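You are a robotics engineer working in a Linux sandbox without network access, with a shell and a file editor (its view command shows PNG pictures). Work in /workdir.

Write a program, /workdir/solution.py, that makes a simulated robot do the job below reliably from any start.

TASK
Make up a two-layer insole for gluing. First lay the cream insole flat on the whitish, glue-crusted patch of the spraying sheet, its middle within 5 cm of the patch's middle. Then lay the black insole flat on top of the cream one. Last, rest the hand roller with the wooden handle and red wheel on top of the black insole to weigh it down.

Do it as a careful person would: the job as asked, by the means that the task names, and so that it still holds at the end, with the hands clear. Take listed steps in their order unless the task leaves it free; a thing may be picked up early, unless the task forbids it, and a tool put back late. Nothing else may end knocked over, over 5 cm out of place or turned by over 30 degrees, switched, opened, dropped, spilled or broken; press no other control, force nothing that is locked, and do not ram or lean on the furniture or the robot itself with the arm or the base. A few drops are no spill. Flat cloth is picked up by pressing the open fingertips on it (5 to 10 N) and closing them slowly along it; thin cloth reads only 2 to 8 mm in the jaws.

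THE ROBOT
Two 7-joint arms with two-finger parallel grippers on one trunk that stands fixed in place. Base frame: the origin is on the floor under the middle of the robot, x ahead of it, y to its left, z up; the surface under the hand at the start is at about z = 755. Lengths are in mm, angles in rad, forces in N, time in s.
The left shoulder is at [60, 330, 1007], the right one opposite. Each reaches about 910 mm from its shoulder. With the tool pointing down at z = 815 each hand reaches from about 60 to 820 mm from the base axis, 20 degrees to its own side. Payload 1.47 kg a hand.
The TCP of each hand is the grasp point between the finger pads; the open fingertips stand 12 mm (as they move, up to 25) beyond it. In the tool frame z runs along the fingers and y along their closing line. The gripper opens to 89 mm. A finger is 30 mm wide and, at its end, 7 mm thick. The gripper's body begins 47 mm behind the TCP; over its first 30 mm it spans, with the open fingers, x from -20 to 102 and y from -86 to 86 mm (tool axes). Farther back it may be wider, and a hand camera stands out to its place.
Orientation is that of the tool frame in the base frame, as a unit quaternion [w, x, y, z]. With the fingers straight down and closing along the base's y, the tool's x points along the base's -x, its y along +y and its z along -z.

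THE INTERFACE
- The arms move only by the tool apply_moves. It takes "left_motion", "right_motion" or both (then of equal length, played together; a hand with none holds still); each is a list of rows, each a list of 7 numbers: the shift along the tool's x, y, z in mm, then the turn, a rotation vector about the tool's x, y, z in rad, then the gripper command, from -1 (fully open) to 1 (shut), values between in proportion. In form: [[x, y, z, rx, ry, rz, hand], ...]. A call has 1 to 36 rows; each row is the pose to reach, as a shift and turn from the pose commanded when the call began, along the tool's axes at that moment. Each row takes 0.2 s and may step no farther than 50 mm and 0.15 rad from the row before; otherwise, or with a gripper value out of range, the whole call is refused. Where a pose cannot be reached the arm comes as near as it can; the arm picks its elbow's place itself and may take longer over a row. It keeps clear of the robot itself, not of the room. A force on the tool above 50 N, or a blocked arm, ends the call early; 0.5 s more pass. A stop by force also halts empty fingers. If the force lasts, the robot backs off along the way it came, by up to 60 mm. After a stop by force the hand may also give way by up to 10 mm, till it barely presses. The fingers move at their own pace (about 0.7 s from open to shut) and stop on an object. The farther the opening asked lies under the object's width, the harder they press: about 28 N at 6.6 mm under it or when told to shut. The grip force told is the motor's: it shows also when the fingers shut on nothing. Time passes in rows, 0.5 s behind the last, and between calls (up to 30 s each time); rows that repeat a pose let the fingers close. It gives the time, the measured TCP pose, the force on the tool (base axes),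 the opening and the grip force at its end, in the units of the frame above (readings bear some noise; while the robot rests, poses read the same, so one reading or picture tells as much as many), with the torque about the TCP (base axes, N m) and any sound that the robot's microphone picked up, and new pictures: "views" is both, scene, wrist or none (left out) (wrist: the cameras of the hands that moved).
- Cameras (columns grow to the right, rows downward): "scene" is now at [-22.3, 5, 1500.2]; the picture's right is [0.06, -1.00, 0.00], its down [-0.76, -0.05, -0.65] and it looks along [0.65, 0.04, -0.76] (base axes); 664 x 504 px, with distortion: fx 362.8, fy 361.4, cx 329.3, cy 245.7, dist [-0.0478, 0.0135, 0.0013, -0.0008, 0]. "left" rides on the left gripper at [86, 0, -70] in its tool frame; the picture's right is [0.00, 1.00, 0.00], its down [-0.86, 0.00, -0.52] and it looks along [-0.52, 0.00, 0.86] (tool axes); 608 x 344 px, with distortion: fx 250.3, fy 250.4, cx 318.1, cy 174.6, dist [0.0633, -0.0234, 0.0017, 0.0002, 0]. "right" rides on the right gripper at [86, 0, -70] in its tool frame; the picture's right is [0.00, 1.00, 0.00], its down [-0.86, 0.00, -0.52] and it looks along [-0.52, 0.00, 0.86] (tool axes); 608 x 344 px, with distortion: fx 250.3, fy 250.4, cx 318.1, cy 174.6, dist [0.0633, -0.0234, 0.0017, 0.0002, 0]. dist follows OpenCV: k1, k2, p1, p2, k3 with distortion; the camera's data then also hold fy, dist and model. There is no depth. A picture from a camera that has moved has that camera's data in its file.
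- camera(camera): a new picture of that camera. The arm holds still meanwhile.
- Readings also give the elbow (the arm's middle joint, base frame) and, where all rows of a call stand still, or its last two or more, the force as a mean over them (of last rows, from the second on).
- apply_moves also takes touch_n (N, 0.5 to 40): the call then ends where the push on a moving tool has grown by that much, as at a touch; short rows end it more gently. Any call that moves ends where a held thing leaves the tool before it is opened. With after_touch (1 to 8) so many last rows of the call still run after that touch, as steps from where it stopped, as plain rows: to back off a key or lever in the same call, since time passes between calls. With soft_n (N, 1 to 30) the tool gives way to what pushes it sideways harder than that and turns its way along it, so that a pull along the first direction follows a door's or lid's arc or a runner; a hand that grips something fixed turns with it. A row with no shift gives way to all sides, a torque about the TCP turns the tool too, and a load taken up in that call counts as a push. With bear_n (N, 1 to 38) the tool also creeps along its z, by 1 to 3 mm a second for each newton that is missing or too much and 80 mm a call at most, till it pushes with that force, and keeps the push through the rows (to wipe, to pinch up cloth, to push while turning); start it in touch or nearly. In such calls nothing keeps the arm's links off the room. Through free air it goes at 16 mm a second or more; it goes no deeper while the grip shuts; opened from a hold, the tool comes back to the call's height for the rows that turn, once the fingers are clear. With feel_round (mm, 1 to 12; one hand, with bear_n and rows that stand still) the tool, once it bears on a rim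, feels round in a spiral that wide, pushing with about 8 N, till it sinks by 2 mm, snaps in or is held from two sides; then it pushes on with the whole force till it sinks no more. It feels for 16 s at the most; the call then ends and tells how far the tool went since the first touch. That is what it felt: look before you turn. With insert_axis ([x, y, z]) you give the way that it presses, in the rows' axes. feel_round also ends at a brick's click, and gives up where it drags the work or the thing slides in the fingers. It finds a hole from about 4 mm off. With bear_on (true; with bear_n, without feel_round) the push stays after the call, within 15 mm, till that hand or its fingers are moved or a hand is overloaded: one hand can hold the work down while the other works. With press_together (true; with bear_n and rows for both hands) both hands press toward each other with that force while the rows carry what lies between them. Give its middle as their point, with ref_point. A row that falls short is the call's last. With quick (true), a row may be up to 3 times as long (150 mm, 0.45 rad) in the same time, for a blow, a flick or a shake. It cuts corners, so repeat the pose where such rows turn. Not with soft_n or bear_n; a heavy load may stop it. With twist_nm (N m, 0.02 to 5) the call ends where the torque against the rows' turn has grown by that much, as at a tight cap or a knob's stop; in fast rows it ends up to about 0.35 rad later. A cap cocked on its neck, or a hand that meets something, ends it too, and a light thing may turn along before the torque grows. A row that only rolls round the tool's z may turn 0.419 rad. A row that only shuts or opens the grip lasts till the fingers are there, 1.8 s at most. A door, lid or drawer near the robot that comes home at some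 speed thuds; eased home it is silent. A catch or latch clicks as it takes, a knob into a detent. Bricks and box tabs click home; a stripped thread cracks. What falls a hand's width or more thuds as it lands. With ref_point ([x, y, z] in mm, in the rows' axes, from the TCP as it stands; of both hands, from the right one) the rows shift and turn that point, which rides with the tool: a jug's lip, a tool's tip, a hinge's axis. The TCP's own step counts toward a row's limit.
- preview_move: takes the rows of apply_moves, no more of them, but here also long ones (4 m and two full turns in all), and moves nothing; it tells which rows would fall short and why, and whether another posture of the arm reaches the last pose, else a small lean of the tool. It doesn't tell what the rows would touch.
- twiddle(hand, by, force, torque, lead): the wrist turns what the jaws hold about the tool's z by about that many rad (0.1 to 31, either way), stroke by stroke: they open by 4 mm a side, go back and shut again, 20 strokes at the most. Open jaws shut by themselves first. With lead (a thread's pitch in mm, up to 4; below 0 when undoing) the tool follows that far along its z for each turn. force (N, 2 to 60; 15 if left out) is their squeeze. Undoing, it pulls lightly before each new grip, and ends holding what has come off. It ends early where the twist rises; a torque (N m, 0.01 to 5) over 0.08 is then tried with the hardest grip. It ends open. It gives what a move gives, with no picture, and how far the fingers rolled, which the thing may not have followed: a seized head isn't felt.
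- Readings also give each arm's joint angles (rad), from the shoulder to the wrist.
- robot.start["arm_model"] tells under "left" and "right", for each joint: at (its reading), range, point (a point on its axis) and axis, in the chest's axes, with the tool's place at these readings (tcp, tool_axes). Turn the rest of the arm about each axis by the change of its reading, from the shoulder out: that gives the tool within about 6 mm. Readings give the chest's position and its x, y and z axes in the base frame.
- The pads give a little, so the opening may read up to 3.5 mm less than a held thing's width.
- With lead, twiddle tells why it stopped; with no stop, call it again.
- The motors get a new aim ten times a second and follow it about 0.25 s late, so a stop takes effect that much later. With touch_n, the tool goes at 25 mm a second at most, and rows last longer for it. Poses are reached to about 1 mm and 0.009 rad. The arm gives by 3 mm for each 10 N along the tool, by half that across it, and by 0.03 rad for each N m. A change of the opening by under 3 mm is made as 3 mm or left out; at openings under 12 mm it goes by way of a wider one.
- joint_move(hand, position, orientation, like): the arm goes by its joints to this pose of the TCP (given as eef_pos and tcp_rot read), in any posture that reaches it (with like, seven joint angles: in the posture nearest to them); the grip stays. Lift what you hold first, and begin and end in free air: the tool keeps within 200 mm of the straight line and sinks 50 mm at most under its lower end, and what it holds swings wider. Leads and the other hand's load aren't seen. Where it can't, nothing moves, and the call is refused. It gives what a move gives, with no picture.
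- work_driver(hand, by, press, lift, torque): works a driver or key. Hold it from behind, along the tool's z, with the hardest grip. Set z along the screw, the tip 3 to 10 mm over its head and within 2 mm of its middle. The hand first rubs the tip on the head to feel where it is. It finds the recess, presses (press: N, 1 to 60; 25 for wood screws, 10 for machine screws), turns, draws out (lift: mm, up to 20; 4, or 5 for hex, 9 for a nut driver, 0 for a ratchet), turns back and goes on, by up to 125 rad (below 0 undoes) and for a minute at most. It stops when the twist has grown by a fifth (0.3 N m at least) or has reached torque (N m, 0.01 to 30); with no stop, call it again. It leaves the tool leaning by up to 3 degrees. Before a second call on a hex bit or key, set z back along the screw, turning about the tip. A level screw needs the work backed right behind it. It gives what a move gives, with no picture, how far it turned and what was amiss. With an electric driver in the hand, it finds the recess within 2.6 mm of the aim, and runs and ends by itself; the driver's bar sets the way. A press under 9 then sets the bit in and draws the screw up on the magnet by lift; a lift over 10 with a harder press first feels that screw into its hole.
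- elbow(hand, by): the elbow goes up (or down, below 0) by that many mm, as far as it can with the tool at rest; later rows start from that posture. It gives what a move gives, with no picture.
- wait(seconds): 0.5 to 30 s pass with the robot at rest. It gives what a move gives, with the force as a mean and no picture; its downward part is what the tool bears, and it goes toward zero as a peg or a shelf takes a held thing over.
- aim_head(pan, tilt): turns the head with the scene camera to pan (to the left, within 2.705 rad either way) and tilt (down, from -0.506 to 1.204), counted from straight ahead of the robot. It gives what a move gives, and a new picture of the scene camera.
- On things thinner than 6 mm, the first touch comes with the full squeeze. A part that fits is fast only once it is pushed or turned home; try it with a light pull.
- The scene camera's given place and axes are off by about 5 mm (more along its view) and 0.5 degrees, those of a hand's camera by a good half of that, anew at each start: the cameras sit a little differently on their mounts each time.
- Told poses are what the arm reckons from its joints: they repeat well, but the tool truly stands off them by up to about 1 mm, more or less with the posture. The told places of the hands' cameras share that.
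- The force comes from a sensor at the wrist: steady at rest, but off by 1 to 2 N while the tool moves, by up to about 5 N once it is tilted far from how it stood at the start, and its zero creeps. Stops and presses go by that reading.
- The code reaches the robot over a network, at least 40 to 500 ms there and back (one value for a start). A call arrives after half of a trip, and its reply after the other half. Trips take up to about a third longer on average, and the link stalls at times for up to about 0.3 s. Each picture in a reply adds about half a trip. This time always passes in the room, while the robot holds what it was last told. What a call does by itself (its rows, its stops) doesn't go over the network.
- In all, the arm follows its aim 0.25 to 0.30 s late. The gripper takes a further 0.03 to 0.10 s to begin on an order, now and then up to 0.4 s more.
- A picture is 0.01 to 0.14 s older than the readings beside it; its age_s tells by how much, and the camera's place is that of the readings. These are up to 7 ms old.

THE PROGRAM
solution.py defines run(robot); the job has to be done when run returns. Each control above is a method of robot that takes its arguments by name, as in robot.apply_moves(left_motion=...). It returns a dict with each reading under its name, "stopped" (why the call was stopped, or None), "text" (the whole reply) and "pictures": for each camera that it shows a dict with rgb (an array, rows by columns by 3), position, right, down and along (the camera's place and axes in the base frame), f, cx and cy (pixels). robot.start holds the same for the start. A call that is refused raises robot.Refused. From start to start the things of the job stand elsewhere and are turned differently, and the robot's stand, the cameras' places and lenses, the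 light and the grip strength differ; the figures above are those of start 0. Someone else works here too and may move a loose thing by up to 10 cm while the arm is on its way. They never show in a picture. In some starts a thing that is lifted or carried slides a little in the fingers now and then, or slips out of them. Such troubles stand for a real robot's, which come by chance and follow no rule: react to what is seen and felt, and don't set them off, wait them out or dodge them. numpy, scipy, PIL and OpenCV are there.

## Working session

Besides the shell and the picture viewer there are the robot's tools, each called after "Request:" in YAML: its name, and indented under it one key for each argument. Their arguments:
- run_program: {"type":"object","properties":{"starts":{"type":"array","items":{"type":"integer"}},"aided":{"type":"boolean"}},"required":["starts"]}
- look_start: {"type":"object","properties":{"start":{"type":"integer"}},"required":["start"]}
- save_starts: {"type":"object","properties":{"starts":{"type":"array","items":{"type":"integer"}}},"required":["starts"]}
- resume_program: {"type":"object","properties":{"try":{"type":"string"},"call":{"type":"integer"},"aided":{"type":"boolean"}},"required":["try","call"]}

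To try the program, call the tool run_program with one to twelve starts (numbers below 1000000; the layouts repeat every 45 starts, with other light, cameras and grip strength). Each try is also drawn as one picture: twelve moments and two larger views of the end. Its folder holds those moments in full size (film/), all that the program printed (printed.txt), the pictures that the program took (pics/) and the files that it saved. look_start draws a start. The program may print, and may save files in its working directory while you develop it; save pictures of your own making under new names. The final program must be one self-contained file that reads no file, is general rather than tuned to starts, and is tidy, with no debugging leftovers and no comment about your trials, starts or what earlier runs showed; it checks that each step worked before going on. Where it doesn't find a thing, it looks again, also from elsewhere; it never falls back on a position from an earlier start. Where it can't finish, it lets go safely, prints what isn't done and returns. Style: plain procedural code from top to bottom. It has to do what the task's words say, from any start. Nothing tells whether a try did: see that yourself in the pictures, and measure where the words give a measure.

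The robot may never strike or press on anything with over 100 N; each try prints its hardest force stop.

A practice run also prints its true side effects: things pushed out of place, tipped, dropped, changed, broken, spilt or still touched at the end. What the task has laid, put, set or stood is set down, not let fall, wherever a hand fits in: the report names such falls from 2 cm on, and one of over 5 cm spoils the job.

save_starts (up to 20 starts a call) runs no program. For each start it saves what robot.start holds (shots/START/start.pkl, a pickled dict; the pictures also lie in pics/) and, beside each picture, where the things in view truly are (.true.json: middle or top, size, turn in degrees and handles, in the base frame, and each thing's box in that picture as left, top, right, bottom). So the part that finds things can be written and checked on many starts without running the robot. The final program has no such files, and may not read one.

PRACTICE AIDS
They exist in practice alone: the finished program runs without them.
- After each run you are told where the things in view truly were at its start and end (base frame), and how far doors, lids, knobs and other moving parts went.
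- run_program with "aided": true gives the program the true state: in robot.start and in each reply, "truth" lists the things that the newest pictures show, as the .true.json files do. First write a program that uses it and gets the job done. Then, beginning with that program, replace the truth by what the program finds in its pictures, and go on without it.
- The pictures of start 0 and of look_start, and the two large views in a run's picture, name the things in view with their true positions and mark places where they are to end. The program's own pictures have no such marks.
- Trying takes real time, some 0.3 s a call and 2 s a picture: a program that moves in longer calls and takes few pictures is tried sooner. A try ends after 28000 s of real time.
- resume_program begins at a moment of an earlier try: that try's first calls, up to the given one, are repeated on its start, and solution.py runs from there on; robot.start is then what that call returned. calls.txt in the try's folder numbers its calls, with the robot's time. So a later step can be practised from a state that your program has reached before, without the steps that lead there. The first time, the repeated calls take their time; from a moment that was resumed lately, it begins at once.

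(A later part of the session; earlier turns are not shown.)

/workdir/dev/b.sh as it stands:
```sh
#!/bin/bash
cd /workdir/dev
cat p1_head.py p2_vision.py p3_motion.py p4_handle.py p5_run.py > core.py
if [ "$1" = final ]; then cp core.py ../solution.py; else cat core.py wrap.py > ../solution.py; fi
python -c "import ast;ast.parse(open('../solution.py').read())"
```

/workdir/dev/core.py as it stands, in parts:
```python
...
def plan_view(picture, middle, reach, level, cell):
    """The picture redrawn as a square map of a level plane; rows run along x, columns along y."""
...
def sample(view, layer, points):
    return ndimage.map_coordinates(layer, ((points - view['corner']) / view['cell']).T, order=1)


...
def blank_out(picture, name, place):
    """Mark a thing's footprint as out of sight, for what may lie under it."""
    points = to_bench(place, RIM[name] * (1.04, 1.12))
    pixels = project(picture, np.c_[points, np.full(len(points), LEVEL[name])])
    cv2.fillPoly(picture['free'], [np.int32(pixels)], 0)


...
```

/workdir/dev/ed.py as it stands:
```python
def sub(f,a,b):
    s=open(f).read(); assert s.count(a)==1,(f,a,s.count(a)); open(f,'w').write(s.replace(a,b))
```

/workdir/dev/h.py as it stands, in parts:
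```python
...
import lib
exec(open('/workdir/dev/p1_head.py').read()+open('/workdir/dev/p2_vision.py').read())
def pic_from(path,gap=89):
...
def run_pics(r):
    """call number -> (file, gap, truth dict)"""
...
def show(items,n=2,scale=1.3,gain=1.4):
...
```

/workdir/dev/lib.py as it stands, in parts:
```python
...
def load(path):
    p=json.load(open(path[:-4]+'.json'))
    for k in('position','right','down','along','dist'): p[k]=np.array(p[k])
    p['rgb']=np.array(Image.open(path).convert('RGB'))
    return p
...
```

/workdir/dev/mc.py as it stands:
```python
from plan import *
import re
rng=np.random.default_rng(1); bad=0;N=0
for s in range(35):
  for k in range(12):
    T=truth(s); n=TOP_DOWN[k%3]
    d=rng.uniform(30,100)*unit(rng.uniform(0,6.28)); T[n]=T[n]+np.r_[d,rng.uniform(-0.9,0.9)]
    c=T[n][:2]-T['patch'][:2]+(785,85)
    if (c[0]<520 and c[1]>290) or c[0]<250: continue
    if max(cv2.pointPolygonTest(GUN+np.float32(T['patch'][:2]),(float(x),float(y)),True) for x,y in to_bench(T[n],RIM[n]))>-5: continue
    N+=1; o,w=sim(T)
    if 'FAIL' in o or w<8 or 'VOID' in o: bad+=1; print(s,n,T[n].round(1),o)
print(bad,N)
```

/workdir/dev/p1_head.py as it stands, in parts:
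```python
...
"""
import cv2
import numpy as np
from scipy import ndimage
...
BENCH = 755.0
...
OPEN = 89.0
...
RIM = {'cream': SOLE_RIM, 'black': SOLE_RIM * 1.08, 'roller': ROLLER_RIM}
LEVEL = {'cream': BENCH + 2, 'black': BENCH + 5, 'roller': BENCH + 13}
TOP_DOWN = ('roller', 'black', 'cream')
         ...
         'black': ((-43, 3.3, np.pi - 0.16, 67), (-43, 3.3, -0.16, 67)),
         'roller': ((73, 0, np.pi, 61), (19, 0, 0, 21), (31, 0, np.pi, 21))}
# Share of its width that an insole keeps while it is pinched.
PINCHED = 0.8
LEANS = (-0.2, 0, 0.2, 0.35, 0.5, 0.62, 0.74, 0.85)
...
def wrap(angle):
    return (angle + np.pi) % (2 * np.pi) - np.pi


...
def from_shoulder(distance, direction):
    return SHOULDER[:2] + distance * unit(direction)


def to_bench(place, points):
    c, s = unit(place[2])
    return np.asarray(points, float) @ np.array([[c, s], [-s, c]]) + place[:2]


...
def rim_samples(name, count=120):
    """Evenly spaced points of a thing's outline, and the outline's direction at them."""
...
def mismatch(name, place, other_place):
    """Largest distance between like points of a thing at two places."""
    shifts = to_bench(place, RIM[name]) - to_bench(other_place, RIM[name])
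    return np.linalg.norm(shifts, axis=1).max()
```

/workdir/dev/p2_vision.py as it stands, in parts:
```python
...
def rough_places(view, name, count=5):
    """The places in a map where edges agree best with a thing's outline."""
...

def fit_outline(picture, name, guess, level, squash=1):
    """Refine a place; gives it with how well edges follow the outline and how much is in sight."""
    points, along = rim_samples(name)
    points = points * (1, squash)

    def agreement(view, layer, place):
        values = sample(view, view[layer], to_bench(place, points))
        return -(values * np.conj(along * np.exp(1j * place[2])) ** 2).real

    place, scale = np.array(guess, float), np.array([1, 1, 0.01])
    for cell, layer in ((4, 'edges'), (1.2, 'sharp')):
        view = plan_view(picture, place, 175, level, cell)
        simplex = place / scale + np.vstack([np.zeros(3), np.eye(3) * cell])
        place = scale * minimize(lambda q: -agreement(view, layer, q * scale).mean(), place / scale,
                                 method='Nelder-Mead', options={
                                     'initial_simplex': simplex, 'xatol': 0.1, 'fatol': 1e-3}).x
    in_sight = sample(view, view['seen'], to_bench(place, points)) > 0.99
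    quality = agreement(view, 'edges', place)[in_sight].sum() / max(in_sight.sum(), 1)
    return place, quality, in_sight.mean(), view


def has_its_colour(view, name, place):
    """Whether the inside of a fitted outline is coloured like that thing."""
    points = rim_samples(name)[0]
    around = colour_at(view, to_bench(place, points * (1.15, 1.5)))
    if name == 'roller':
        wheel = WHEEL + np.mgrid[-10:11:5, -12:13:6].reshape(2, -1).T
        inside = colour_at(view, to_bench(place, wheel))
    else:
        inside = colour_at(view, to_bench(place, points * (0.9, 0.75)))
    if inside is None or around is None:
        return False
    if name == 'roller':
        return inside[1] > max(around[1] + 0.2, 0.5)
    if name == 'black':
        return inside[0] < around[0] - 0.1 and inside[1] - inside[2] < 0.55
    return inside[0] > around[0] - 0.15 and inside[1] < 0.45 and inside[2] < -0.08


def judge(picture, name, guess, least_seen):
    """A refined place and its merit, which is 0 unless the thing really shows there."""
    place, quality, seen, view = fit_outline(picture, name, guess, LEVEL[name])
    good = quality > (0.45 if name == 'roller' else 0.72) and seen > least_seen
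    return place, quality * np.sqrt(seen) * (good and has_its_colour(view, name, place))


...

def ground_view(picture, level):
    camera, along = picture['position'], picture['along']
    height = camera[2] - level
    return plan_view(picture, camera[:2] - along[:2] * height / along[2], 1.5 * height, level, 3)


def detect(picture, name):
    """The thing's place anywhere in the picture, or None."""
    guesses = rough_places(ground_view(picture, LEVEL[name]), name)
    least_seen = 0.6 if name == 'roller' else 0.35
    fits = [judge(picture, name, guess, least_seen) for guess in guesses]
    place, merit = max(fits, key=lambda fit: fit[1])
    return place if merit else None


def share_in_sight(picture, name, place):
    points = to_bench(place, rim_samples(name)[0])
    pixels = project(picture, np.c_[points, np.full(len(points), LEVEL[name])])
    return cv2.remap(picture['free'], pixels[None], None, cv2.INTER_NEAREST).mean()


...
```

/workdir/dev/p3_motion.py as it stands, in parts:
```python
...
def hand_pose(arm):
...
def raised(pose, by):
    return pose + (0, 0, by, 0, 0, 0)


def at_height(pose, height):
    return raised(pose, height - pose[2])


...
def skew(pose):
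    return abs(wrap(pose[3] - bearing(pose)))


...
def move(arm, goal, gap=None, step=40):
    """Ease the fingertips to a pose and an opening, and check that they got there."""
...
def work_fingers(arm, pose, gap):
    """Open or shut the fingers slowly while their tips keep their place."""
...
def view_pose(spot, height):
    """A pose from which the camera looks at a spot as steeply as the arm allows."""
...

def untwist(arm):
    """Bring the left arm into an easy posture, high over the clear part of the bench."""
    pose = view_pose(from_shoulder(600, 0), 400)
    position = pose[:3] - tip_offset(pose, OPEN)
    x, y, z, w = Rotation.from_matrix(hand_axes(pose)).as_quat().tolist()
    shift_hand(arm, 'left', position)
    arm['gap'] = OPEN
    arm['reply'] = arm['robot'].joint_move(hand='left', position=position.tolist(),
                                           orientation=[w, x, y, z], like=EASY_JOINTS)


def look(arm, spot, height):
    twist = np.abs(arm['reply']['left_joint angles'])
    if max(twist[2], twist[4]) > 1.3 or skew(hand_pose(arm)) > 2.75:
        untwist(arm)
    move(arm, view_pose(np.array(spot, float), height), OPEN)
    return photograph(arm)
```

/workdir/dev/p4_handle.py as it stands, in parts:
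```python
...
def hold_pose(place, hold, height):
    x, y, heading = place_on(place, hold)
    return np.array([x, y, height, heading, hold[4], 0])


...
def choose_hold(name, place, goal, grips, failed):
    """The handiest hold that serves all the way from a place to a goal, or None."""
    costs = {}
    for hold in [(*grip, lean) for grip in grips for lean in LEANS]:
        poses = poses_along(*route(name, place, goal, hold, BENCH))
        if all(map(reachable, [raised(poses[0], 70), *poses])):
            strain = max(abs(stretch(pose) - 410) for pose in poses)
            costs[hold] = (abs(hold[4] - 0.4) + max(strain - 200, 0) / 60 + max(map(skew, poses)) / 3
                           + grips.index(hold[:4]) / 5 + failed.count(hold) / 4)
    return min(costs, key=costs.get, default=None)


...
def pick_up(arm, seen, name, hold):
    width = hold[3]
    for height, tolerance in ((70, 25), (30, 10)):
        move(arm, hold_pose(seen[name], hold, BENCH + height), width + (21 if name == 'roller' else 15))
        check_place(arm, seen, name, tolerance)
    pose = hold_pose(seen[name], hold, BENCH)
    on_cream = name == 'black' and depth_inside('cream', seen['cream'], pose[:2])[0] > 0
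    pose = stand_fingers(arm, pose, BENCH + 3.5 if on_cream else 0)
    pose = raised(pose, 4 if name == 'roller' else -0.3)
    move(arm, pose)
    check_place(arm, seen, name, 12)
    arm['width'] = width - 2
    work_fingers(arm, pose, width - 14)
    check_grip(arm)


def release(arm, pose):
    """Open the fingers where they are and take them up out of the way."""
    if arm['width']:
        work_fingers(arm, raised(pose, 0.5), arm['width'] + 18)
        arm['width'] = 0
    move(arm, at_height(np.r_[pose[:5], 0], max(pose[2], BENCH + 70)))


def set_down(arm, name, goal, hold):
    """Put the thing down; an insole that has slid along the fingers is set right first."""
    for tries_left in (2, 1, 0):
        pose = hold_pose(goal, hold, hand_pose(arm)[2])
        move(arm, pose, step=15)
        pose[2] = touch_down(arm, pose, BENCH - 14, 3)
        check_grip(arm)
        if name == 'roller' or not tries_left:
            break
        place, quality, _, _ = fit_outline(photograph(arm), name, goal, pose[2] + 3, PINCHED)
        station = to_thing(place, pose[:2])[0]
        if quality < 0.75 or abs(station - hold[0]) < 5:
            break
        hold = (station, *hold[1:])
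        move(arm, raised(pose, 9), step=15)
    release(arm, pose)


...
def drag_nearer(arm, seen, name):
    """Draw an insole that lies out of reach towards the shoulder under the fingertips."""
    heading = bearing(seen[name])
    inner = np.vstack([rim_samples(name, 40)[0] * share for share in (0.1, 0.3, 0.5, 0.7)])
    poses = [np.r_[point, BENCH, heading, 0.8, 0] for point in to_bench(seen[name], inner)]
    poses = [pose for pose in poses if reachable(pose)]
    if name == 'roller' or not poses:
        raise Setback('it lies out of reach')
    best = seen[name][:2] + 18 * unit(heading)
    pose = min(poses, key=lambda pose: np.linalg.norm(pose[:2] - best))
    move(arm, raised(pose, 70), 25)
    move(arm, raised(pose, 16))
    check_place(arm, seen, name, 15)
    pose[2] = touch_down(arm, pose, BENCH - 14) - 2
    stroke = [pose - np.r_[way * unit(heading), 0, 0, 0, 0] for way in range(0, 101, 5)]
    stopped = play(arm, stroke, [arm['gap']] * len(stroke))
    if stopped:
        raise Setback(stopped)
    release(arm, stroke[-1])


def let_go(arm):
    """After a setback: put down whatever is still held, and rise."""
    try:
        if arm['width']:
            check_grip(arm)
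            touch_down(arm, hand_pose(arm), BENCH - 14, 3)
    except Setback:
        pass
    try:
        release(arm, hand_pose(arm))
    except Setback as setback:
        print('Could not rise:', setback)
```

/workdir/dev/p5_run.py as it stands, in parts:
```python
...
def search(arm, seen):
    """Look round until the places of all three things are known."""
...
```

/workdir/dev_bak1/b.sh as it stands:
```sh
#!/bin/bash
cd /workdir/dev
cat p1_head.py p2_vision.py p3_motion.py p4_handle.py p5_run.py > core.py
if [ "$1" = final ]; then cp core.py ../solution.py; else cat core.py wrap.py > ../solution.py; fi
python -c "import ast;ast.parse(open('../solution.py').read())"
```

```bash
cd /workdir/dev; python - <<'E'
from ed import sub
sub('p1_head.py',"""'roller': ((73, 0, np.pi, 61), (19, 0, 0, 21), (31, 0, np.pi, 21))}""","""'roller': ((61, 0, np.pi, 61), (23, 0, 0, 21), (21, 0, np.pi, 21))}""")
sub('p4_handle.py','''    for hold in [(*grip, lean) for grip in grips for lean in LEANS]:
        poses''','''    for (rank, (station, offset, turn, width)), lean in product(enumerate(grips), LEANS):
        if name == 'roller':  # taken by the middle of the pads, not by their lowest edge
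            station -= 11 * np.sign(lean) * np.cos(turn)
        hold = (station, offset, turn, width, lean)
        poses''')
sub('p4_handle.py','''abs(hold[4] - 0.4) + max''','''abs(lean - 0.4) + max''')
sub('p4_handle.py','''grips.index(hold[:4]) / 5''','''rank / 5''')
sub('p1_head.py','''import cv2
''','''from itertools import product

import cv2
''')
sub('p3_motion.py','''def untwist(arm):
    """Bring the left arm into an easy posture, high over the clear part of the bench."""
    pose = view_pose(from_shoulder(600, 0), 400)
    position''','''def twisted(arm):
    joints = np.abs(arm['reply']['left_joint angles'])
    return max(joints[2], joints[4]) > 1.5 or skew(hand_pose(arm)) > 2.75


def untwist(arm, pose=None):
    """Take an easy posture at a high pose, by default over the clear part of the bench."""
    if pose is None:
        pose = view_pose(from_shoulder(600, 0), 400)
    position''')
sub('p3_motion.py','''    twist = np.abs(arm['reply']['left_joint angles'])
    if max(twist[2], twist[4]) > 1.3 or skew(hand_pose(arm)) > 2.75:
        untwist(arm)''','''    if twisted(arm):
        untwist(arm)''')
sub('p4_handle.py','''    for height, tolerance in ((70, 25), (30, 10)):
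''','''    move(arm, hold_pose(seen[name], hold, BENCH + 140))
    if twisted(arm):
        untwist(arm, hand_pose(arm))
    for height, tolerance in ((70, 25), (30, 10)):
''')
sub('p4_handle.py','''def release(arm, pose):
    """Open the fingers where they are and take them up out of the way."""
    if arm['width']:
        work_fingers(arm, raised(pose, 0.5), arm['width'] + 18)
        arm['width'] = 0
    move(''','''def release(arm, pose, gap):
    """Open the fingers where they are and take them up out of the way."""
    work_fingers(arm, raised(pose, 0.5), gap)
    arm['width'] = 0
    move(''')
sub('p4_handle.py','''        move(arm, raised(pose, 9), step=15)
    release(arm, pose)''','''        move(arm, raised(pose, 9), step=15)
    release(arm, pose, hold[3] + 16)''')
sub('p4_handle.py','''    release(arm, stroke[-1])''','''    move(arm, at_height(stroke[-1], BENCH + 70))''')
sub('p4_handle.py','''release(arm, hand_pose(arm))''','''release(arm, hand_pose(arm), OPEN)''')
E
./b.sh; python plan.py | grep -E 'r\(st|FAIL'; python mc.py | cut -c1-250
cat > stats.py <<'E'
import re,glob,sys,numpy as np
rows=[]
for f in sorted(sum([glob.glob(f'/workdir/runs/{a}*/log.txt') for a in sys.argv[1:]],[])):
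    r=f.split('/')[-2]; z=0; c=0; T=''
    for l in open(f):
        m=re.search(r'#\d+ (?:apply|joint) n\d+ t\d+ \[.*?, .*?, (.*?)\]',l)
        if m: z=float(m[1])
        m=re.match(r'\s+#(\d+) PIC(.*)',l)
        if m: c=int(m[1]); T=m[2]
        m=re.match(r'\s+(confirm|detect) (\w+) -> (\S+) (?:err \((.*?)\))? ?(?:q(\S+) s(\S+))?',l)
        if m: rows.append((r,c,m[1],m[2],m[3]!='None',None if not m[4] else np.array(eval(m[4])),float(m[5] or 'nan'),float(m[6] or 'nan'),z,m[2] in T))
for n in ('cream','black','roller'):
    for lo,hi in ((0,795),(795,825),(825,900),(900,2000)):
        R=[x for x in rows if x[3]==n and x[2]=='confirm' and lo<x[8]<=hi]
        ok=[x for x in R if x[4] and x[5] is not None]
        if ok: print(n,hi,len(R),'ok',len(ok),'q min/5%%/med %.2f %.2f %.2f'%tuple(np.percentile([x[6] for x in ok],(0,5,50))),'err max %.1f ang %.1f'%(max(np.hypot(*x[5][:2]) for x in ok),max(abs(x[5][2]) for x in ok)),'FAILS',[(x[0][9:],x[1],x[6],x[7]) for x in R if not x[4] and x[7]>0.4][:12])
    D=[x for x in rows if x[3]==n and x[2]=='detect' and x[4]]
    print(n,'detect',len(D),'bad',[(x[0],x[1],x[5]) for x in D if x[5] is None or np.hypot(*x[5][:2])>10 or abs(x[5][2])>4])
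E
python stats.py 012
```

```text
1 | c l0.5 502-614 | b(st) l0.2 557-621 | b l0.62 474-597 | r(st)* l0 232-324 | r l0.35 223-547 
3 | c l0.62 488-612 | b(st)* l0 448-591 | b l0.62 485-615 | r(st)* l0.2 319-368 | r l0.35 223-565 
5 | c l0.5 502-614 | b l0.62 451-597 | r(st)* l0 229-324 | r l0.35 223-547 
20 | c l0.5 500-600 | b l0.5 469-603 | r(st)* l0.5 211-443 | r l0.35 223-532 GUN20 
25 | c l0.5 500-600 | b l0.5 483-603 | r(st)* l0.2 220-368 | r l0.35 223-532 GUN20 
27 | c l0.5 502-614 | b l0.62 481-597 | r(st) l-0.2 195-334 | r l0.35 202-547 
0 397
cream 795 10 ok 10 q min/5%/med 0.75 0.80 0.90 err max 6.2 ang 0.5 FAILS []
cream 825 10 ok 10 q min/5%/med 0.87 0.90 0.96 err max 6.1 ang 0.9 FAILS []
cream 900 10 ok 10 q min/5%/med 0.95 0.95 0.96 err max 6.3 ang 0.9 FAILS []
cream 2000 68 ok 20 q min/5%/med 0.74 0.75 0.91 err max 7.9 ang 0.7 FAILS [('54', 7, 0.7, 0.86)]
cream detect 12 bad []
black 795 16 ok 16 q min/5%/med 0.75 0.80 0.98 err max 18.1 ang 0.8 FAILS []
black 825 18 ok 18 q min/5%/med 0.84 0.92 0.99 err max 13.4 ang 1.0 FAILS []
black 900 16 ok 16 q min/5%/med 0.95 0.96 0.99 err max 9.0 ang 1.1 FAILS []
black 2000 59 ok 59 q min/5%/med 0.75 0.77 0.96 err max 7.8 ang 1.6 FAILS []
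black detect 13 bad []
roller 795 16 ok 16 q min/5%/med 0.47 0.56 0.65 err max 7.2 ang 4.7 FAILS []
roller 825 22 ok 22 q min/5%/med 0.55 0.66 0.74 err max 7.4 ang 2.2 FAILS []
roller 900 21 ok 21 q min/5%/med 0.62 0.68 0.79 err max 7.6 ang 1.1 FAILS []
roller 2000 14 ok 14 q min/5%/med 0.76 0.76 0.83 err max 6.0 ang 1.3 FAILS []
roller detect 16 bad []
```

```bash
nproc; cd /workdir/dev; grep -c PIC ../runs/012*/log.txt; grep -H 'confirm black' ../runs/012*/log.txt | grep -E 'err \((-?[0-9]{2}|[-0-9.]*,-?[0-9]{2})' | cut -c1-150; grep -H -B3 'confirm cream -> .* q0.7' ../runs/012*/log.txt | grep -E 'PIC|cream' | cut -c9-130 | head -30
```

```text
2
../runs/012_start46/log.txt:29
../runs/012_start48/log.txt:29
../runs/012_start53/log.txt:25
../runs/012_start54/log.txt:33
../runs/012_start65/log.txt:28
../runs/012_start66/log.txt:25
../runs/012_start67/log.txt:112
../runs/012_start7/log.txt:20
../runs/012_start71/log.txt:24
../runs/012_start72/log.txt:31
../runs/012_start48/log.txt:   confirm black -> (574.0,535.7,0.33) err (-13.0,-3.3,-0.3) q0.84 s0.66
../runs/012_start48/log.txt:   confirm black -> (569.5,534.4,0.33) err (-17.5,-4.6,-0.2) q0.75 s0.54
012_start48/log.txt-    #26 PIC  | cream [696.0, 226.0, 755.0] -3.12 t1 [752.0, 758.0] | black [587.0, 539.0, 758.0] 0.33 
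012_start48/log.txt:   confirm cream -> (696.5,226.7,3.16) err (0.5,0.7,-0.1) q0.75 s0.47
012_start48/log.txt-    #37 PIC  | cream [773.0, 55.0, 756.0] 2.78 t0 [755.0, 758.0] | black [587.0, 539.0, 758.0] 0.33 t0
012_start48/log.txt:   confirm cream -> (773.6,54.0,2.78) err (0.6,-1.0,0.3) q0.74 s1.00
012_start54/log.txt-    #7 PIC  | cream [746.0, 226.0, 755.0] -3.12 t1 [752.0, 758.0] | black [831.0, 375.0, 758.0] -2.44 
012_start54/log.txt:   confirm cream -> None  q0.70 s0.86
012_start54/log.txt-    #80 PIC  | cream [822.0, 58.0, 756.0] 2.79 t0 [755.0, 758.0] | black [777.0, 186.0, 756.0] 2.81 t2
012_start54/log.txt:   confirm cream -> (825.7,53.4,2.80) err (3.7,-4.6,0.5) q0.76 s0.94
012_start66/log.txt-    #82 PIC  | cream [771.0, 152.0, 756.0] 2.97 t0 [755.0, 758.0] | black [768.0, 154.0, 759.0] 3.00 t
012_start66/log.txt:   confirm cream -> None  q0.73 s0.28
012_start67/log.txt-    #117 PIC  | cream [773.0, 101.0, 756.0] 2.83 t0 [755.0, 758.0] | black [773.0, 99.0, 759.0] 2.81 t
012_start67/log.txt:   confirm cream -> None  q0.76 s0.27
012_start67/log.txt-    #215 PIC  | cream [773.0, 101.0, 756.0] 2.83 t0 [755.0, 758.0] | black [773.0, 99.0, 759.0] 2.81 t
012_start67/log.txt:   confirm cream -> None  q0.77 s0.27
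012_start7/log.txt-    #61 PIC  | cream [772.0, 154.0, 756.0] 2.93 t0 [755.0, 758.0] | black [771.0, 157.0, 759.0] 2.97 t0
012_start7/log.txt:   confirm cream -> None  q0.76 s0.31
012_start7/log.txt-    #84 PIC  | cream [772.0, 154.0, 756.0] 2.93 t0 [755.0, 758.0] | black [771.0, 157.0, 759.0] 2.97 t0
012_start7/log.txt:   confirm cream -> None  q0.72 s0.28
012_start72/log.txt-    #37 PIC  | cream [772.0, 103.0, 756.0] 2.84 t0 [755.0, 758.0] | black [680.0, 447.0, 758.0] -3.09 
012_start72/log.txt:   confirm cream -> (774.7,101.2,2.84) err (2.7,-1.8,-0.0) q0.75 s1.00
012_start72/log.txt-    #59 PIC  | cream [775.0, 103.0, 756.0] 2.93 t0 [755.0, 758.0] | black [776.0, 105.0, 759.0] 2.95 t
012_start72/log.txt:   confirm cream -> None  q0.70 s0.30
012_start72/log.txt-    #128 PIC  | cream [775.0, 103.0, 756.0] 2.93 t0 [755.0, 758.0] | black [775.0, 105.0, 759.0] 2.95 
012_start72/log.txt:   confirm cream -> None  q0.75 s0.28
```

```bash
cd /workdir/dev; grep -n -B2 -E 'err \(-1[37]\.' ../runs/012_start48/log.txt | cut -c1-100; python - <<'E'
from h import *
P=run_pics('012_start48'); ks=[k for k in P if 38<k<50]; print(ks)
show([('012_start48',ks[1]),('012_start48',ks[2]),('012_start48',37),('012_start72',37),('012_start54',7),('012_start48',26)],scale=1.1,gain=1.2)
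E
```

```text
77-    #40 apply n3 t94 [535.8, 526.0, 799.8] F[-0.2, -0.4, 0.1] gap 82.1 0.0N j[-0.393, 0.386, 0.0,
78-    #41 PIC  | cream [773.0, 55.0, 756.0] 2.78 t0 [755.0, 758.0] | black [587.0, 539.0, 758.0] 0.
79:   confirm black -> (574.0,535.7,0.33) err (-13.0,-3.3,-0.3) q0.84 s0.66
--
88-    #47 apply n3 t103 [533.0, 525.3, 772.0] F[-0.1, -0.5, 0.0] gap 82.1 0.0N j[-0.389, 0.44, -0.0
89-    #48 PIC  | cream [773.0, 55.0, 756.0] 2.78 t0 [755.0, 758.0] | black [587.0, 539.0, 758.0] 0.
90:   confirm black -> (569.5,534.4,0.33) err (-17.5,-4.6,-0.2) q0.75 s0.54
[39, 41, 48]
```

View /workdir/dev/m.png

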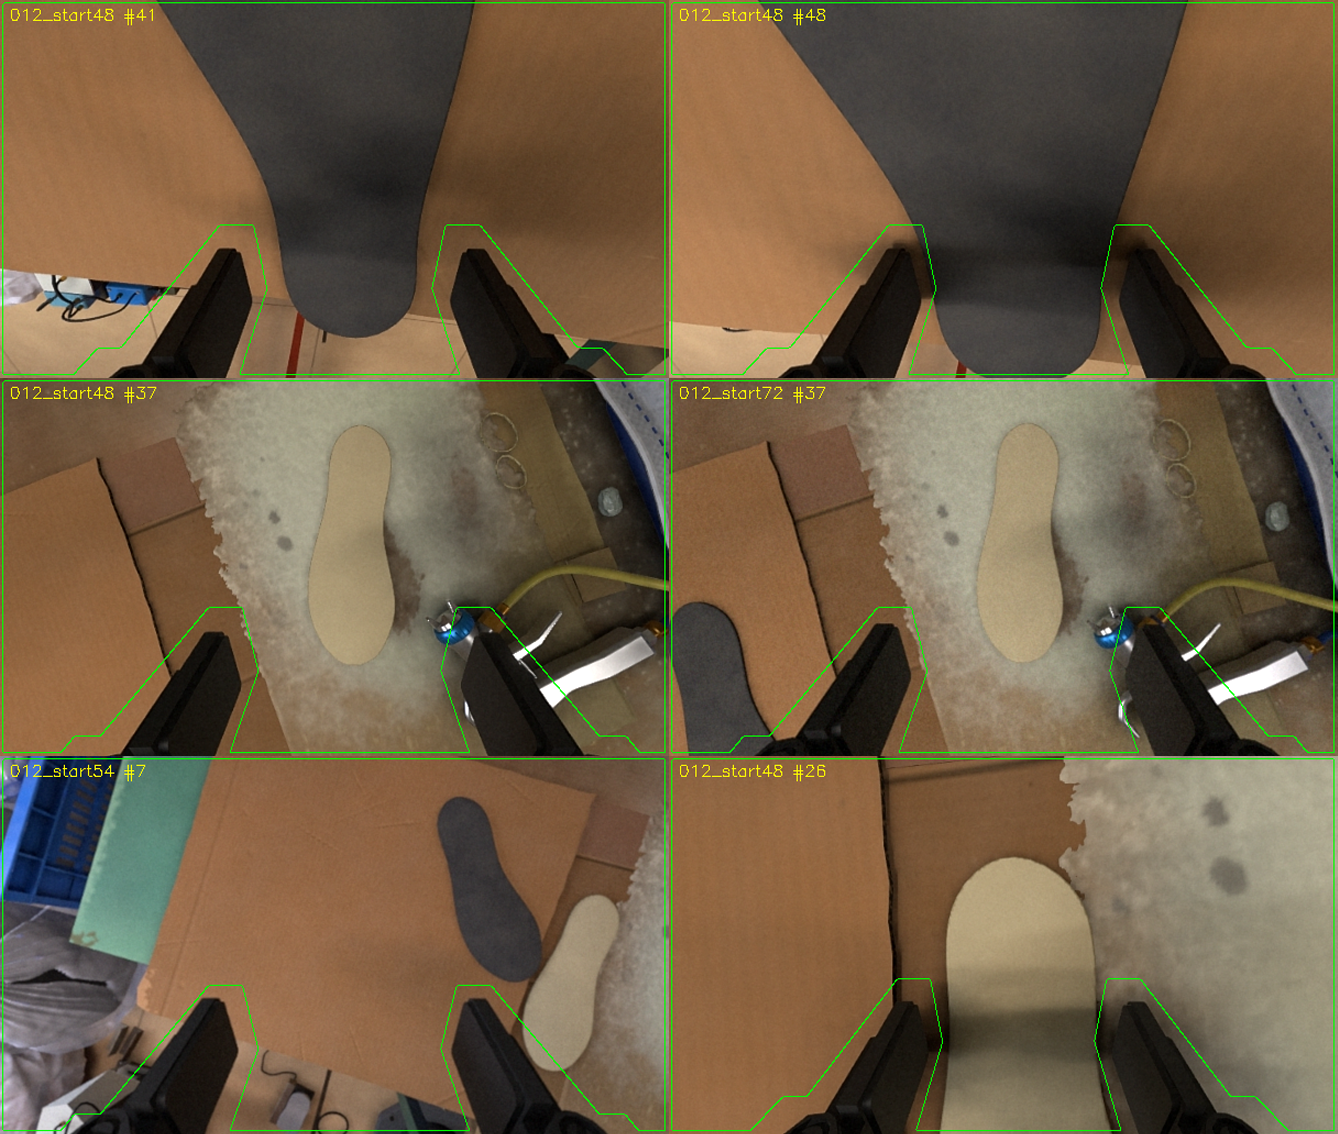

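```bash
cd /workdir/dev; cat > ev.py <<'E'
from h import *
import h,sys,pickle
def cases(prefixes):
    out=[]
    for f in sorted(sum([glob.glob(f'/workdir/runs/{a}*/log.txt') for a in prefixes],[])):
        r=f.split('/')[-2]; P=run_pics(r); c=0
        for l in open(f):
            m=re.match(r'\s+#(\d+) PIC',l)
            if m: c=int(m[1])
            m=re.match(r'\s+(confirm|detect) (\w+) -> (\S+)',l)
            if m and m[3]!='None' and c in P and m[2] in P[c][2] and c<135: out.append((r,c,m[2]))
    return out
def fit2(picture, name, guess, level, squash=1, W=0.002):
    points, along = rim_samples(name)
    points = points * (1, squash)
    foot, height = picture['position'][:2], picture['position'][2] - level
    def outline(fit): return foot + (to_bench(fit, points) - foot) * (1 + fit[3] / height)
    def agreement(view, layer, fit):
        values = sample(view, view[layer], outline(fit))
        return -(values * np.conj(along * np.exp(1j * fit[2])) ** 2).real
    fit, scale = np.r_[guess[:3], 0], np.array([1, 1, 0.01, 1])
    for cell, layer in ((4, 'edges'), (1.2, 'sharp')):
        view = plan_view(picture, fit, 175, level, cell)
        simplex = fit / scale + np.vstack([np.zeros(4), np.eye(4) * cell])
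        fit = scale * minimize(lambda q: -agreement(view, layer, q * scale).mean()*(1-W*q[3]**2), fit / scale,
                                 method='Nelder-Mead', options={
                                     'initial_simplex': simplex, 'xatol': 0.1, 'fatol': 1e-3}).x
    in_sight = sample(view, view['seen'], outline(fit)) > 0.99
    quality = agreement(view, 'edges', fit)[in_sight].sum() / max(in_sight.sum(), 1)
    return fit, quality, in_sight.mean(), view
if __name__=='__main__':
    rng=np.random.default_rng(0); R={}
    for r,c,n in cases(['012']):
        f,g,T=run_pics(r)[c]; p=pic_from(f,g); t=T[n][:3]
        if n!='roller' and 'roller' in T: blank_out(p,'roller',T['roller'])
        guess=t+np.r_[rng.normal(0,3,2),rng.normal(0,0.015)]
        z=p['position'][2]; k=(n,'near' if z<915 else 'mid' if z<1000 else 'far')
        o=[]
        for F in (fit_outline,fit2):
            pl,q,s,v=F(p,n,guess,LEVEL[n]); d=pl[:3]-t; o+=[np.hypot(*d[:2]),abs(np.degrees(wrap(d[2]))),q]
        R.setdefault(k,[]).append(o+[pl[3]])
        if o[3]>8.5 or o[5]<0.6: print(r,c,n,np.round(o,2),pl[3].round(1))
    for k,v in sorted(R.items()):
        v=np.array(v); print(k,len(v),'old err %.1f/%.1f ang %.1f q %.2f/%.2f'%(v[:,0].mean(),v[:,0].max(),v[:,1].max(),v[:,2].min(),np.median(v[:,2])),'| new err %.1f/%.1f ang %.1f q %.2f/%.2f'%(v[:,3].mean(),v[:,3].max(),v[:,4].max(),v[:,5].min(),np.median(v[:,5])),'dz',np.percentile(v[:,6],(0,50,100)).round(1))
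E
time python ev.py
```

```text
012_start48 48 black [12.48  1.09  0.64  8.67  0.46  0.94] 3.4
012_start67 63 roller [ 6.75  0.93  0.54 10.34  1.67  0.58] -5.0
012_start67 70 roller [ 6.12  4.52  0.48 11.72  2.5   0.56] -4.6
012_start67 87 roller [7.7  0.49 0.69 9.07 0.55 0.68] -1.7
012_start67 89 roller [ 7.38  0.44  0.82 10.67  4.2   0.58] -2.7
012_start67 98 roller [3.79 0.06 0.74 8.55 0.07 0.69] -1.2
('black', 'far') 48 old err 3.7/7.8 ang 1.4 q 0.75/0.97 | new err 3.3/7.0 ang 1.2 q 0.94/0.98 dz [-1.7  1.9  7.5]
('black', 'mid') 19 old err 3.6/6.3 ang 1.3 q 0.93/0.99 | new err 2.9/5.3 ang 1.4 q 0.97/0.99 dz [-0.6  2.3  4.4]
('black', 'near') 31 old err 4.7/13.4 ang 1.1 q 0.64/0.99 | new err 3.7/8.7 ang 1.2 q 0.82/0.99 dz [-0.9  2.4  5.8]
('cream', 'far') 32 old err 3.7/8.1 ang 1.6 q 0.74/0.93 | new err 3.1/8.3 ang 1.5 q 0.82/0.94 dz [0.4 2.7 7.2]
('cream', 'mid') 13 old err 3.6/6.4 ang 1.0 q 0.94/0.97 | new err 2.9/5.1 ang 1.1 q 0.97/0.97 dz [-0.3  2.9  4.5]
('cream', 'near') 17 old err 3.3/6.3 ang 0.9 q 0.74/0.92 | new err 2.9/5.0 ang 0.9 q 0.91/0.95 dz [-2.   1.7  5.3]
('roller', 'far') 29 old err 3.4/6.8 ang 1.8 q 0.75/0.83 | new err 3.4/6.9 ang 1.8 q 0.74/0.83 dz [-0.8  0.7  4.4]
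('roller', 'mid') 17 old err 2.9/6.3 ang 1.0 q 0.68/0.83 | new err 2.6/5.3 ang 1.1 q 0.68/0.84 dz [-5.8  0.3  3.7]
('roller', 'near') 42 old err 3.8/7.7 ang 4.5 q 0.48/0.70 | new err 4.5/11.7 ang 4.2 q 0.56/0.69 dz [-8.  -1.5  3.9]
real	0m11.922s
user	0m11.716s
sys	0m0.228s
```

```bash
cd /workdir/dev; python - <<'E'
from ed import sub
s=open('p2_vision.py').read()
a=s.index('def fit_outline'); b=s.index('def has_its_colour')
s=s[:a]+'''def fit_outline(picture, name, guess, level, squash=1):
    """Refine a place; gives it with how well edges follow the outline and how much is in sight.

    The level is fitted along with it, as the camera's height is known to a few mm only.
    """
    points, along = rim_samples(name)
    foot, height = picture['position'][:2], picture['position'][2] - level
    stiffness = 0.03 if name == 'roller' else 0.002

    def outline(fit):
        return foot + (to_bench(fit, points * (1, squash)) - foot) * (1 + fit[3] / height)

    def agreement(view, layer, fit):
        values = sample(view, view[layer], outline(fit))
        return -(values * np.conj(along * np.exp(1j * fit[2])) ** 2).real

    def cost(steps, view, layer):
        return -agreement(view, layer, steps * scale).mean() / (1 + stiffness * steps[3] ** 2)

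    fit, scale = np.r_[guess, 0], np.array([1, 1, 0.01, 1])
    for cell, layer in ((4, 'edges'), (1.2, 'sharp')):
        view = plan_view(picture, fit, 175, level, cell)
        simplex = fit / scale + np.vstack([np.zeros(4), np.eye(4) * cell])
        fit = scale * minimize(cost, fit / scale, (view, layer), method='Nelder-Mead',
                               options={'initial_simplex': simplex, 'xatol': 0.1, 'fatol': 1e-3}).x
    in_sight = sample(view, view['seen'], outline(fit)) > 0.99
    quality = agreement(view, 'edges', fit)[in_sight].sum() / max(in_sight.sum(), 1)
    return fit[:3], quality, in_sight.mean(), view


'''+s[b:]
open('p2_vision.py','w').write(s)
sub('p1_head.py',"'cream': BENCH + 2, 'black': BENCH + 5,","'cream': BENCH + 4, 'black': BENCH + 7,")
sub('p2_vision.py',"(0.45 if name","(0.42 if name")
sub('p4_handle.py',"goal, pose[2] + 3, PINCHED)","goal, pose[2] + 4, PINCHED)")
E
./b.sh
cat > ev2.py <<'E'
# all candidates in wide views: true ones and false ones
from h import *
import sys,pickle
from multiprocessing import Pool
def job(a):
    r,c=a; f,g,T=run_pics(r)[c]; p=pic_from(f,g); out=[]
    if p['position'][2]<1000: return out
    for n in TOP_DOWN:
        vis=share_in_sight(p,n,T[n]) if n in T else 0
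        found=False
        for guess in rough_places(ground_view(p,LEVEL[n]),n):
            pl,q,s,v=fit_outline(p,n,guess,LEVEL[n]); col=bool(has_its_colour(v,n,pl))
            true=n in T and mismatch(n,pl,T[n])<18
            out.append((r,c,n,true,q,s,col,vis,pl,mismatch(n,pl,T[n]) if n in T else 999))
        out.append((r,c,n,None,0,0,0,vis,None,0))
        if n in T: blank_out(p,n,T[n])
    return out
if __name__=='__main__':
    jobs=[]
    for d in sorted(sum([glob.glob(f'/workdir/runs/{a}*') for a in sys.argv[1:]],[])):
        r=os.path.basename(d); jobs+=[(r,c) for c in run_pics(r) if c<140]
    with Pool(2) as P: res=sum(P.map(job,jobs),[])
    pickle.dump(res,open('ev2.pkl','wb'))
E
cat > ev3.py <<'E'
import pickle,numpy as np
res=pickle.load(open('ev2.pkl','rb'))
for n in ('roller','black','cream'):
    R=[x for x in res if x[2]==n]; ls=0.6 if n=='roller' else 0.35; th=0.42 if n=='roller' else 0.72
    pics={}
    for x in R: pics.setdefault(x[:2],[]).append(x)
    print(n,len(pics))
    for k,v in pics.items():
        ok=[x for x in v if x[3] is not None and x[4]>th and x[5]>ls and x[6]]
        best=max(ok,key=lambda x:x[4]*np.sqrt(x[5])) if ok else None
        if best and not best[3]: print('  FALSE',k,'q%.2f s%.2f vis%.2f'%(best[4],best[5],best[7]),best[8].round(1),round(best[9]))
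        if not best and v[0][7]>0.6: print('  MISS',k,'vis%.2f'%v[0][7],[(round(x[4],2),round(x[5],2),x[6]) for x in v if x[3]])
    F=sorted([x for x in R if x[3]==False and x[6] and x[5]>ls and x[9]>60],key=lambda x:-x[4])[:5]
    print('  top false',[(x[0][9:],x[1],round(x[4],2),round(x[5],2)) for x in F])
    F=sorted([x for x in R if x[3] and x[7]>0.6],key=lambda x:x[4])[:5]
    print('  low true',[(x[0][9:],x[1],round(x[4],2),round(x[5],2)) for x in F])
E
export OMP_NUM_THREADS=1; time python ev2.py 012; python ev3.py
```

```text
roller 123
  MISS ('012_start67', 107) vis1.00 []
  MISS ('012_start67', 113) vis0.62 []
  MISS ('012_start67', 125) vis1.00 []
  top false []
  low true [('48', 9, np.float64(0.75), np.float64(1.0)), ('65', 9, np.float64(0.76), np.float64(1.0)), ('53', 104, np.float64(0.76), np.float64(1.0)), ('66', 104, np.float64(0.77), np.float64(1.0)), ('65', 79, np.float64(0.77), np.float64(1.0))]
black 123
  FALSE ('012_start48', 37) q0.75 s0.60 vis0.00 [ 727.1 -226.8    3.4] 903
  top false [('48', 37, np.float64(0.75), np.float64(0.6)), ('67', 111, np.float64(0.74), np.float64(0.54)), ('72', 7, np.float64(0.73), np.float64(0.57)), ('48', 83, np.float64(0.73), np.float64(0.6)), ('66', 11, np.float64(0.72), np.float64(0.71))]
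  low true [('48', 9, np.float64(0.93), np.float64(0.66)), ('67', 117, np.float64(0.95), np.float64(0.62)), ('67', 130, np.float64(0.95), np.float64(1.0)), ('67', 115, np.float64(0.96), np.float64(1.0)), ('7', 61, np.float64(0.97), np.float64(1.0))]
cream 123
  FALSE ('012_start48', 61) q0.86 s0.36 vis0.00 [436.4 501.9   1.7] 611
  MISS ('012_start54', 7) vis0.84 [(np.float64(0.72), np.float64(0.84), True)]
  top false [('48', 61, np.float64(0.86), np.float64(0.36)), ('54', 102, np.float64(0.71), np.float64(0.56)), ('46', 82, np.float64(0.71), np.float64(0.54)), ('67', 59, np.float64(0.69), np.float64(0.55)), ('67', 125, np.float64(0.67), np.float64(0.82))]
  low true [('54', 7, np.float64(0.72), np.float64(0.84)), ('54', 39, np.float64(0.85), np.float64(0.62)), ('54', 80, np.float64(0.93), np.float64(0.94)), ('48', 7, np.float64(0.94), np.float64(0.68)), ('72', 37, np.float64(0.94), np.float64(1.0))]
real	3m56.359s
user	7m5.158s
sys	0m1.530s
```

```bash
cd /workdir/dev; python - <<'E'
from ed import sub
s=open('p2_vision.py').read()
a=s.index('def judge'); b=s.index('def ground_view')
s=s[:a]+'''def judge(picture, name, guess, least_quality, least_seen):
    """A refined place and its merit, which is 0 unless the thing really shows there."""
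    place, quality, seen, view = fit_outline(picture, name, guess, LEVEL[name])
    good = quality > least_quality and seen > least_seen and has_its_colour(view, name, place)
    return place, quality * np.sqrt(seen) * good


def confirm(picture, name, guess):
    """The thing's exact place if the picture shows it about where guessed, else None."""
    place, merit = judge(picture, name, guess, 0.42 if name == 'roller' else 0.7, 0.2)
    return place if merit else None


'''+s[b:]
open('p2_vision.py','w').write(s)
sub('p2_vision.py','''    least_seen = 0.6 if name == 'roller' else 0.35
    fits = [judge(picture, name, guess, least_seen) for guess in guesses]''','''    demands = (0.58, 0.6) if name == 'roller' else (0.83, 0.45)
    fits = [judge(picture, name, guess, *demands) for guess in guesses]''')
sub('ev3.py',"ls=0.6 if n=='roller' else 0.35; th=0.42 if n=='roller' else 0.72","ls=0.6 if n=='roller' else 0.45; th=0.58 if n=='roller' else 0.83")
sub('ev3.py',"import pickle,numpy as np","import pickle,numpy as np\nnp.set_printoptions(legacy='1.25')")
E
./b.sh; python ev3.py | cut -c1-200
cat > sm.py <<'E'
# summary of a run: moves and setbacks
import re,glob,sys
for d in sorted(glob.glob(f'/workdir/runs/{sys.argv[1]}_*')):
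    o=''
    for l in open(d+'/log.txt'):
        m=re.match(r'CARRY_OVER .*\} (\w+) \S+ \((.*)\)',l)
        if m: h=m[2].split(','); o+=f' | {m[1][0]} s{h[0]} l{h[4]}{"*" if float(h[2])<1 else ""}'
        if l.startswith('DRAG'): o+=' | drag'
        if l.startswith('UNTWIST'): o+=' U'
        m=re.match(r'\s+!! (carry_over|drag_nearer|release|look) (.*)',l)
        if m: o+=' !'+('slip' if 'left the tool' in m[2] else m[2][:22])
        if 'inhand' in l: o+=' ih'
        if 'SOUND' in l: o+=' THUD'
    print(d.split('_start')[1],o)
E
python sm.py 012
```

```text
roller 123
  MISS ('012_start67', 107) vis1.00 []
  MISS ('012_start67', 113) vis0.62 []
  MISS ('012_start67', 125) vis1.00 []
  top false []
  low true [('48', 9, 0.75, 1.0), ('65', 9, 0.76, 1.0), ('53', 104, 0.76, 1.0), ('66', 104, 0.77, 1.0), ('65', 79, 0.77, 1.0)]
black 123
  top false [('48', 37, 0.75, 0.6), ('67', 111, 0.74, 0.54), ('72', 7, 0.73, 0.57), ('48', 83, 0.73, 0.6), ('66', 11, 0.72, 0.71)]
  low true [('48', 9, 0.93, 0.66), ('67', 117, 0.95, 0.62), ('67', 130, 0.95, 1.0), ('67', 115, 0.96, 1.0), ('7', 61, 0.97, 1.0)]
cream 123
  MISS ('012_start54', 7) vis0.84 [(0.72, 0.84, True)]
  top false [('54', 102, 0.71, 0.56), ('46', 82, 0.71, 0.54), ('67', 59, 0.69, 0.55), ('67', 125, 0.67, 0.82), ('67', 125, 0.65, 0.79)]
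  low true [('54', 7, 0.72, 0.84), ('54', 39, 0.85, 0.62), ('54', 80, 0.93, 0.94), ('48', 7, 0.94, 0.68), ('72', 37, 0.94, 1.0)]
46  U | c s-40.0 l0.62 ih | b s-43.0 l0.00 ih | b s-43.0 l0.62 ih | r s19.0 l0.00* | r s73.0 l0.20
48  U | c s-40.0 l0.62 ih | b s-43.0 l0.00* ih | b s-43.0 l0.62 ih | r s19.0 l0.20* | r s73.0 l0.20 U
53  U | c s-40.0 l0.85 ih | b s-43.0 l0.74* ih | b s-43.0 l0.74 ih | r s73.0 l0.20 U
54  U | b s-43.0 l0.74 ih | c s-40.0 l0.85 !slip | b s-43.0 l0.85 !the hand fell short of !the hand fell short of U | b s-43.0 l0.85 ih | r s73.0 l0.20 | r s73.0 l0.35
65  U | c s-40.0 l0.50 ih | b s-43.0 l0.50 ih | r s19.0 l0.50* !slip | r s19.0 l0.62* | r s73.0 l0.20
66  U | c s-40.0 l0.50 ih | b s-43.0 l0.00 ih | b s-43.0 l0.50 ih | r s73.0 l0.20
67  U | c s-40.0 l0.50 ih | b s-43.0 l0.50 ih | r s73.0 l-0.20 !the fingers hold nothi | r s31.0 l-0.20 !slip | r s31.0 l-0.20 !something is in the wa | r s31.0 l-0.20 !something is in the wa THUD U
7  U | c s-40.0 l0.50 ih | b s-43.0 l0.50 ih | r s73.0 l0.20 U
71  U | c s-40.0 l0.85 ih | drag | drag | b s-43.0 l0.85 ih | r s73.0 l0.20 U
72  U | c s-40.0 l0.50 ih | b s-43.0 l0.50 ih | r s31.0 l-0.20 !something is in the wa | r s31.0 l-0.20 !the fingers hold nothi | r s31.0 l0.00 | r s73.0 l0.20
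```

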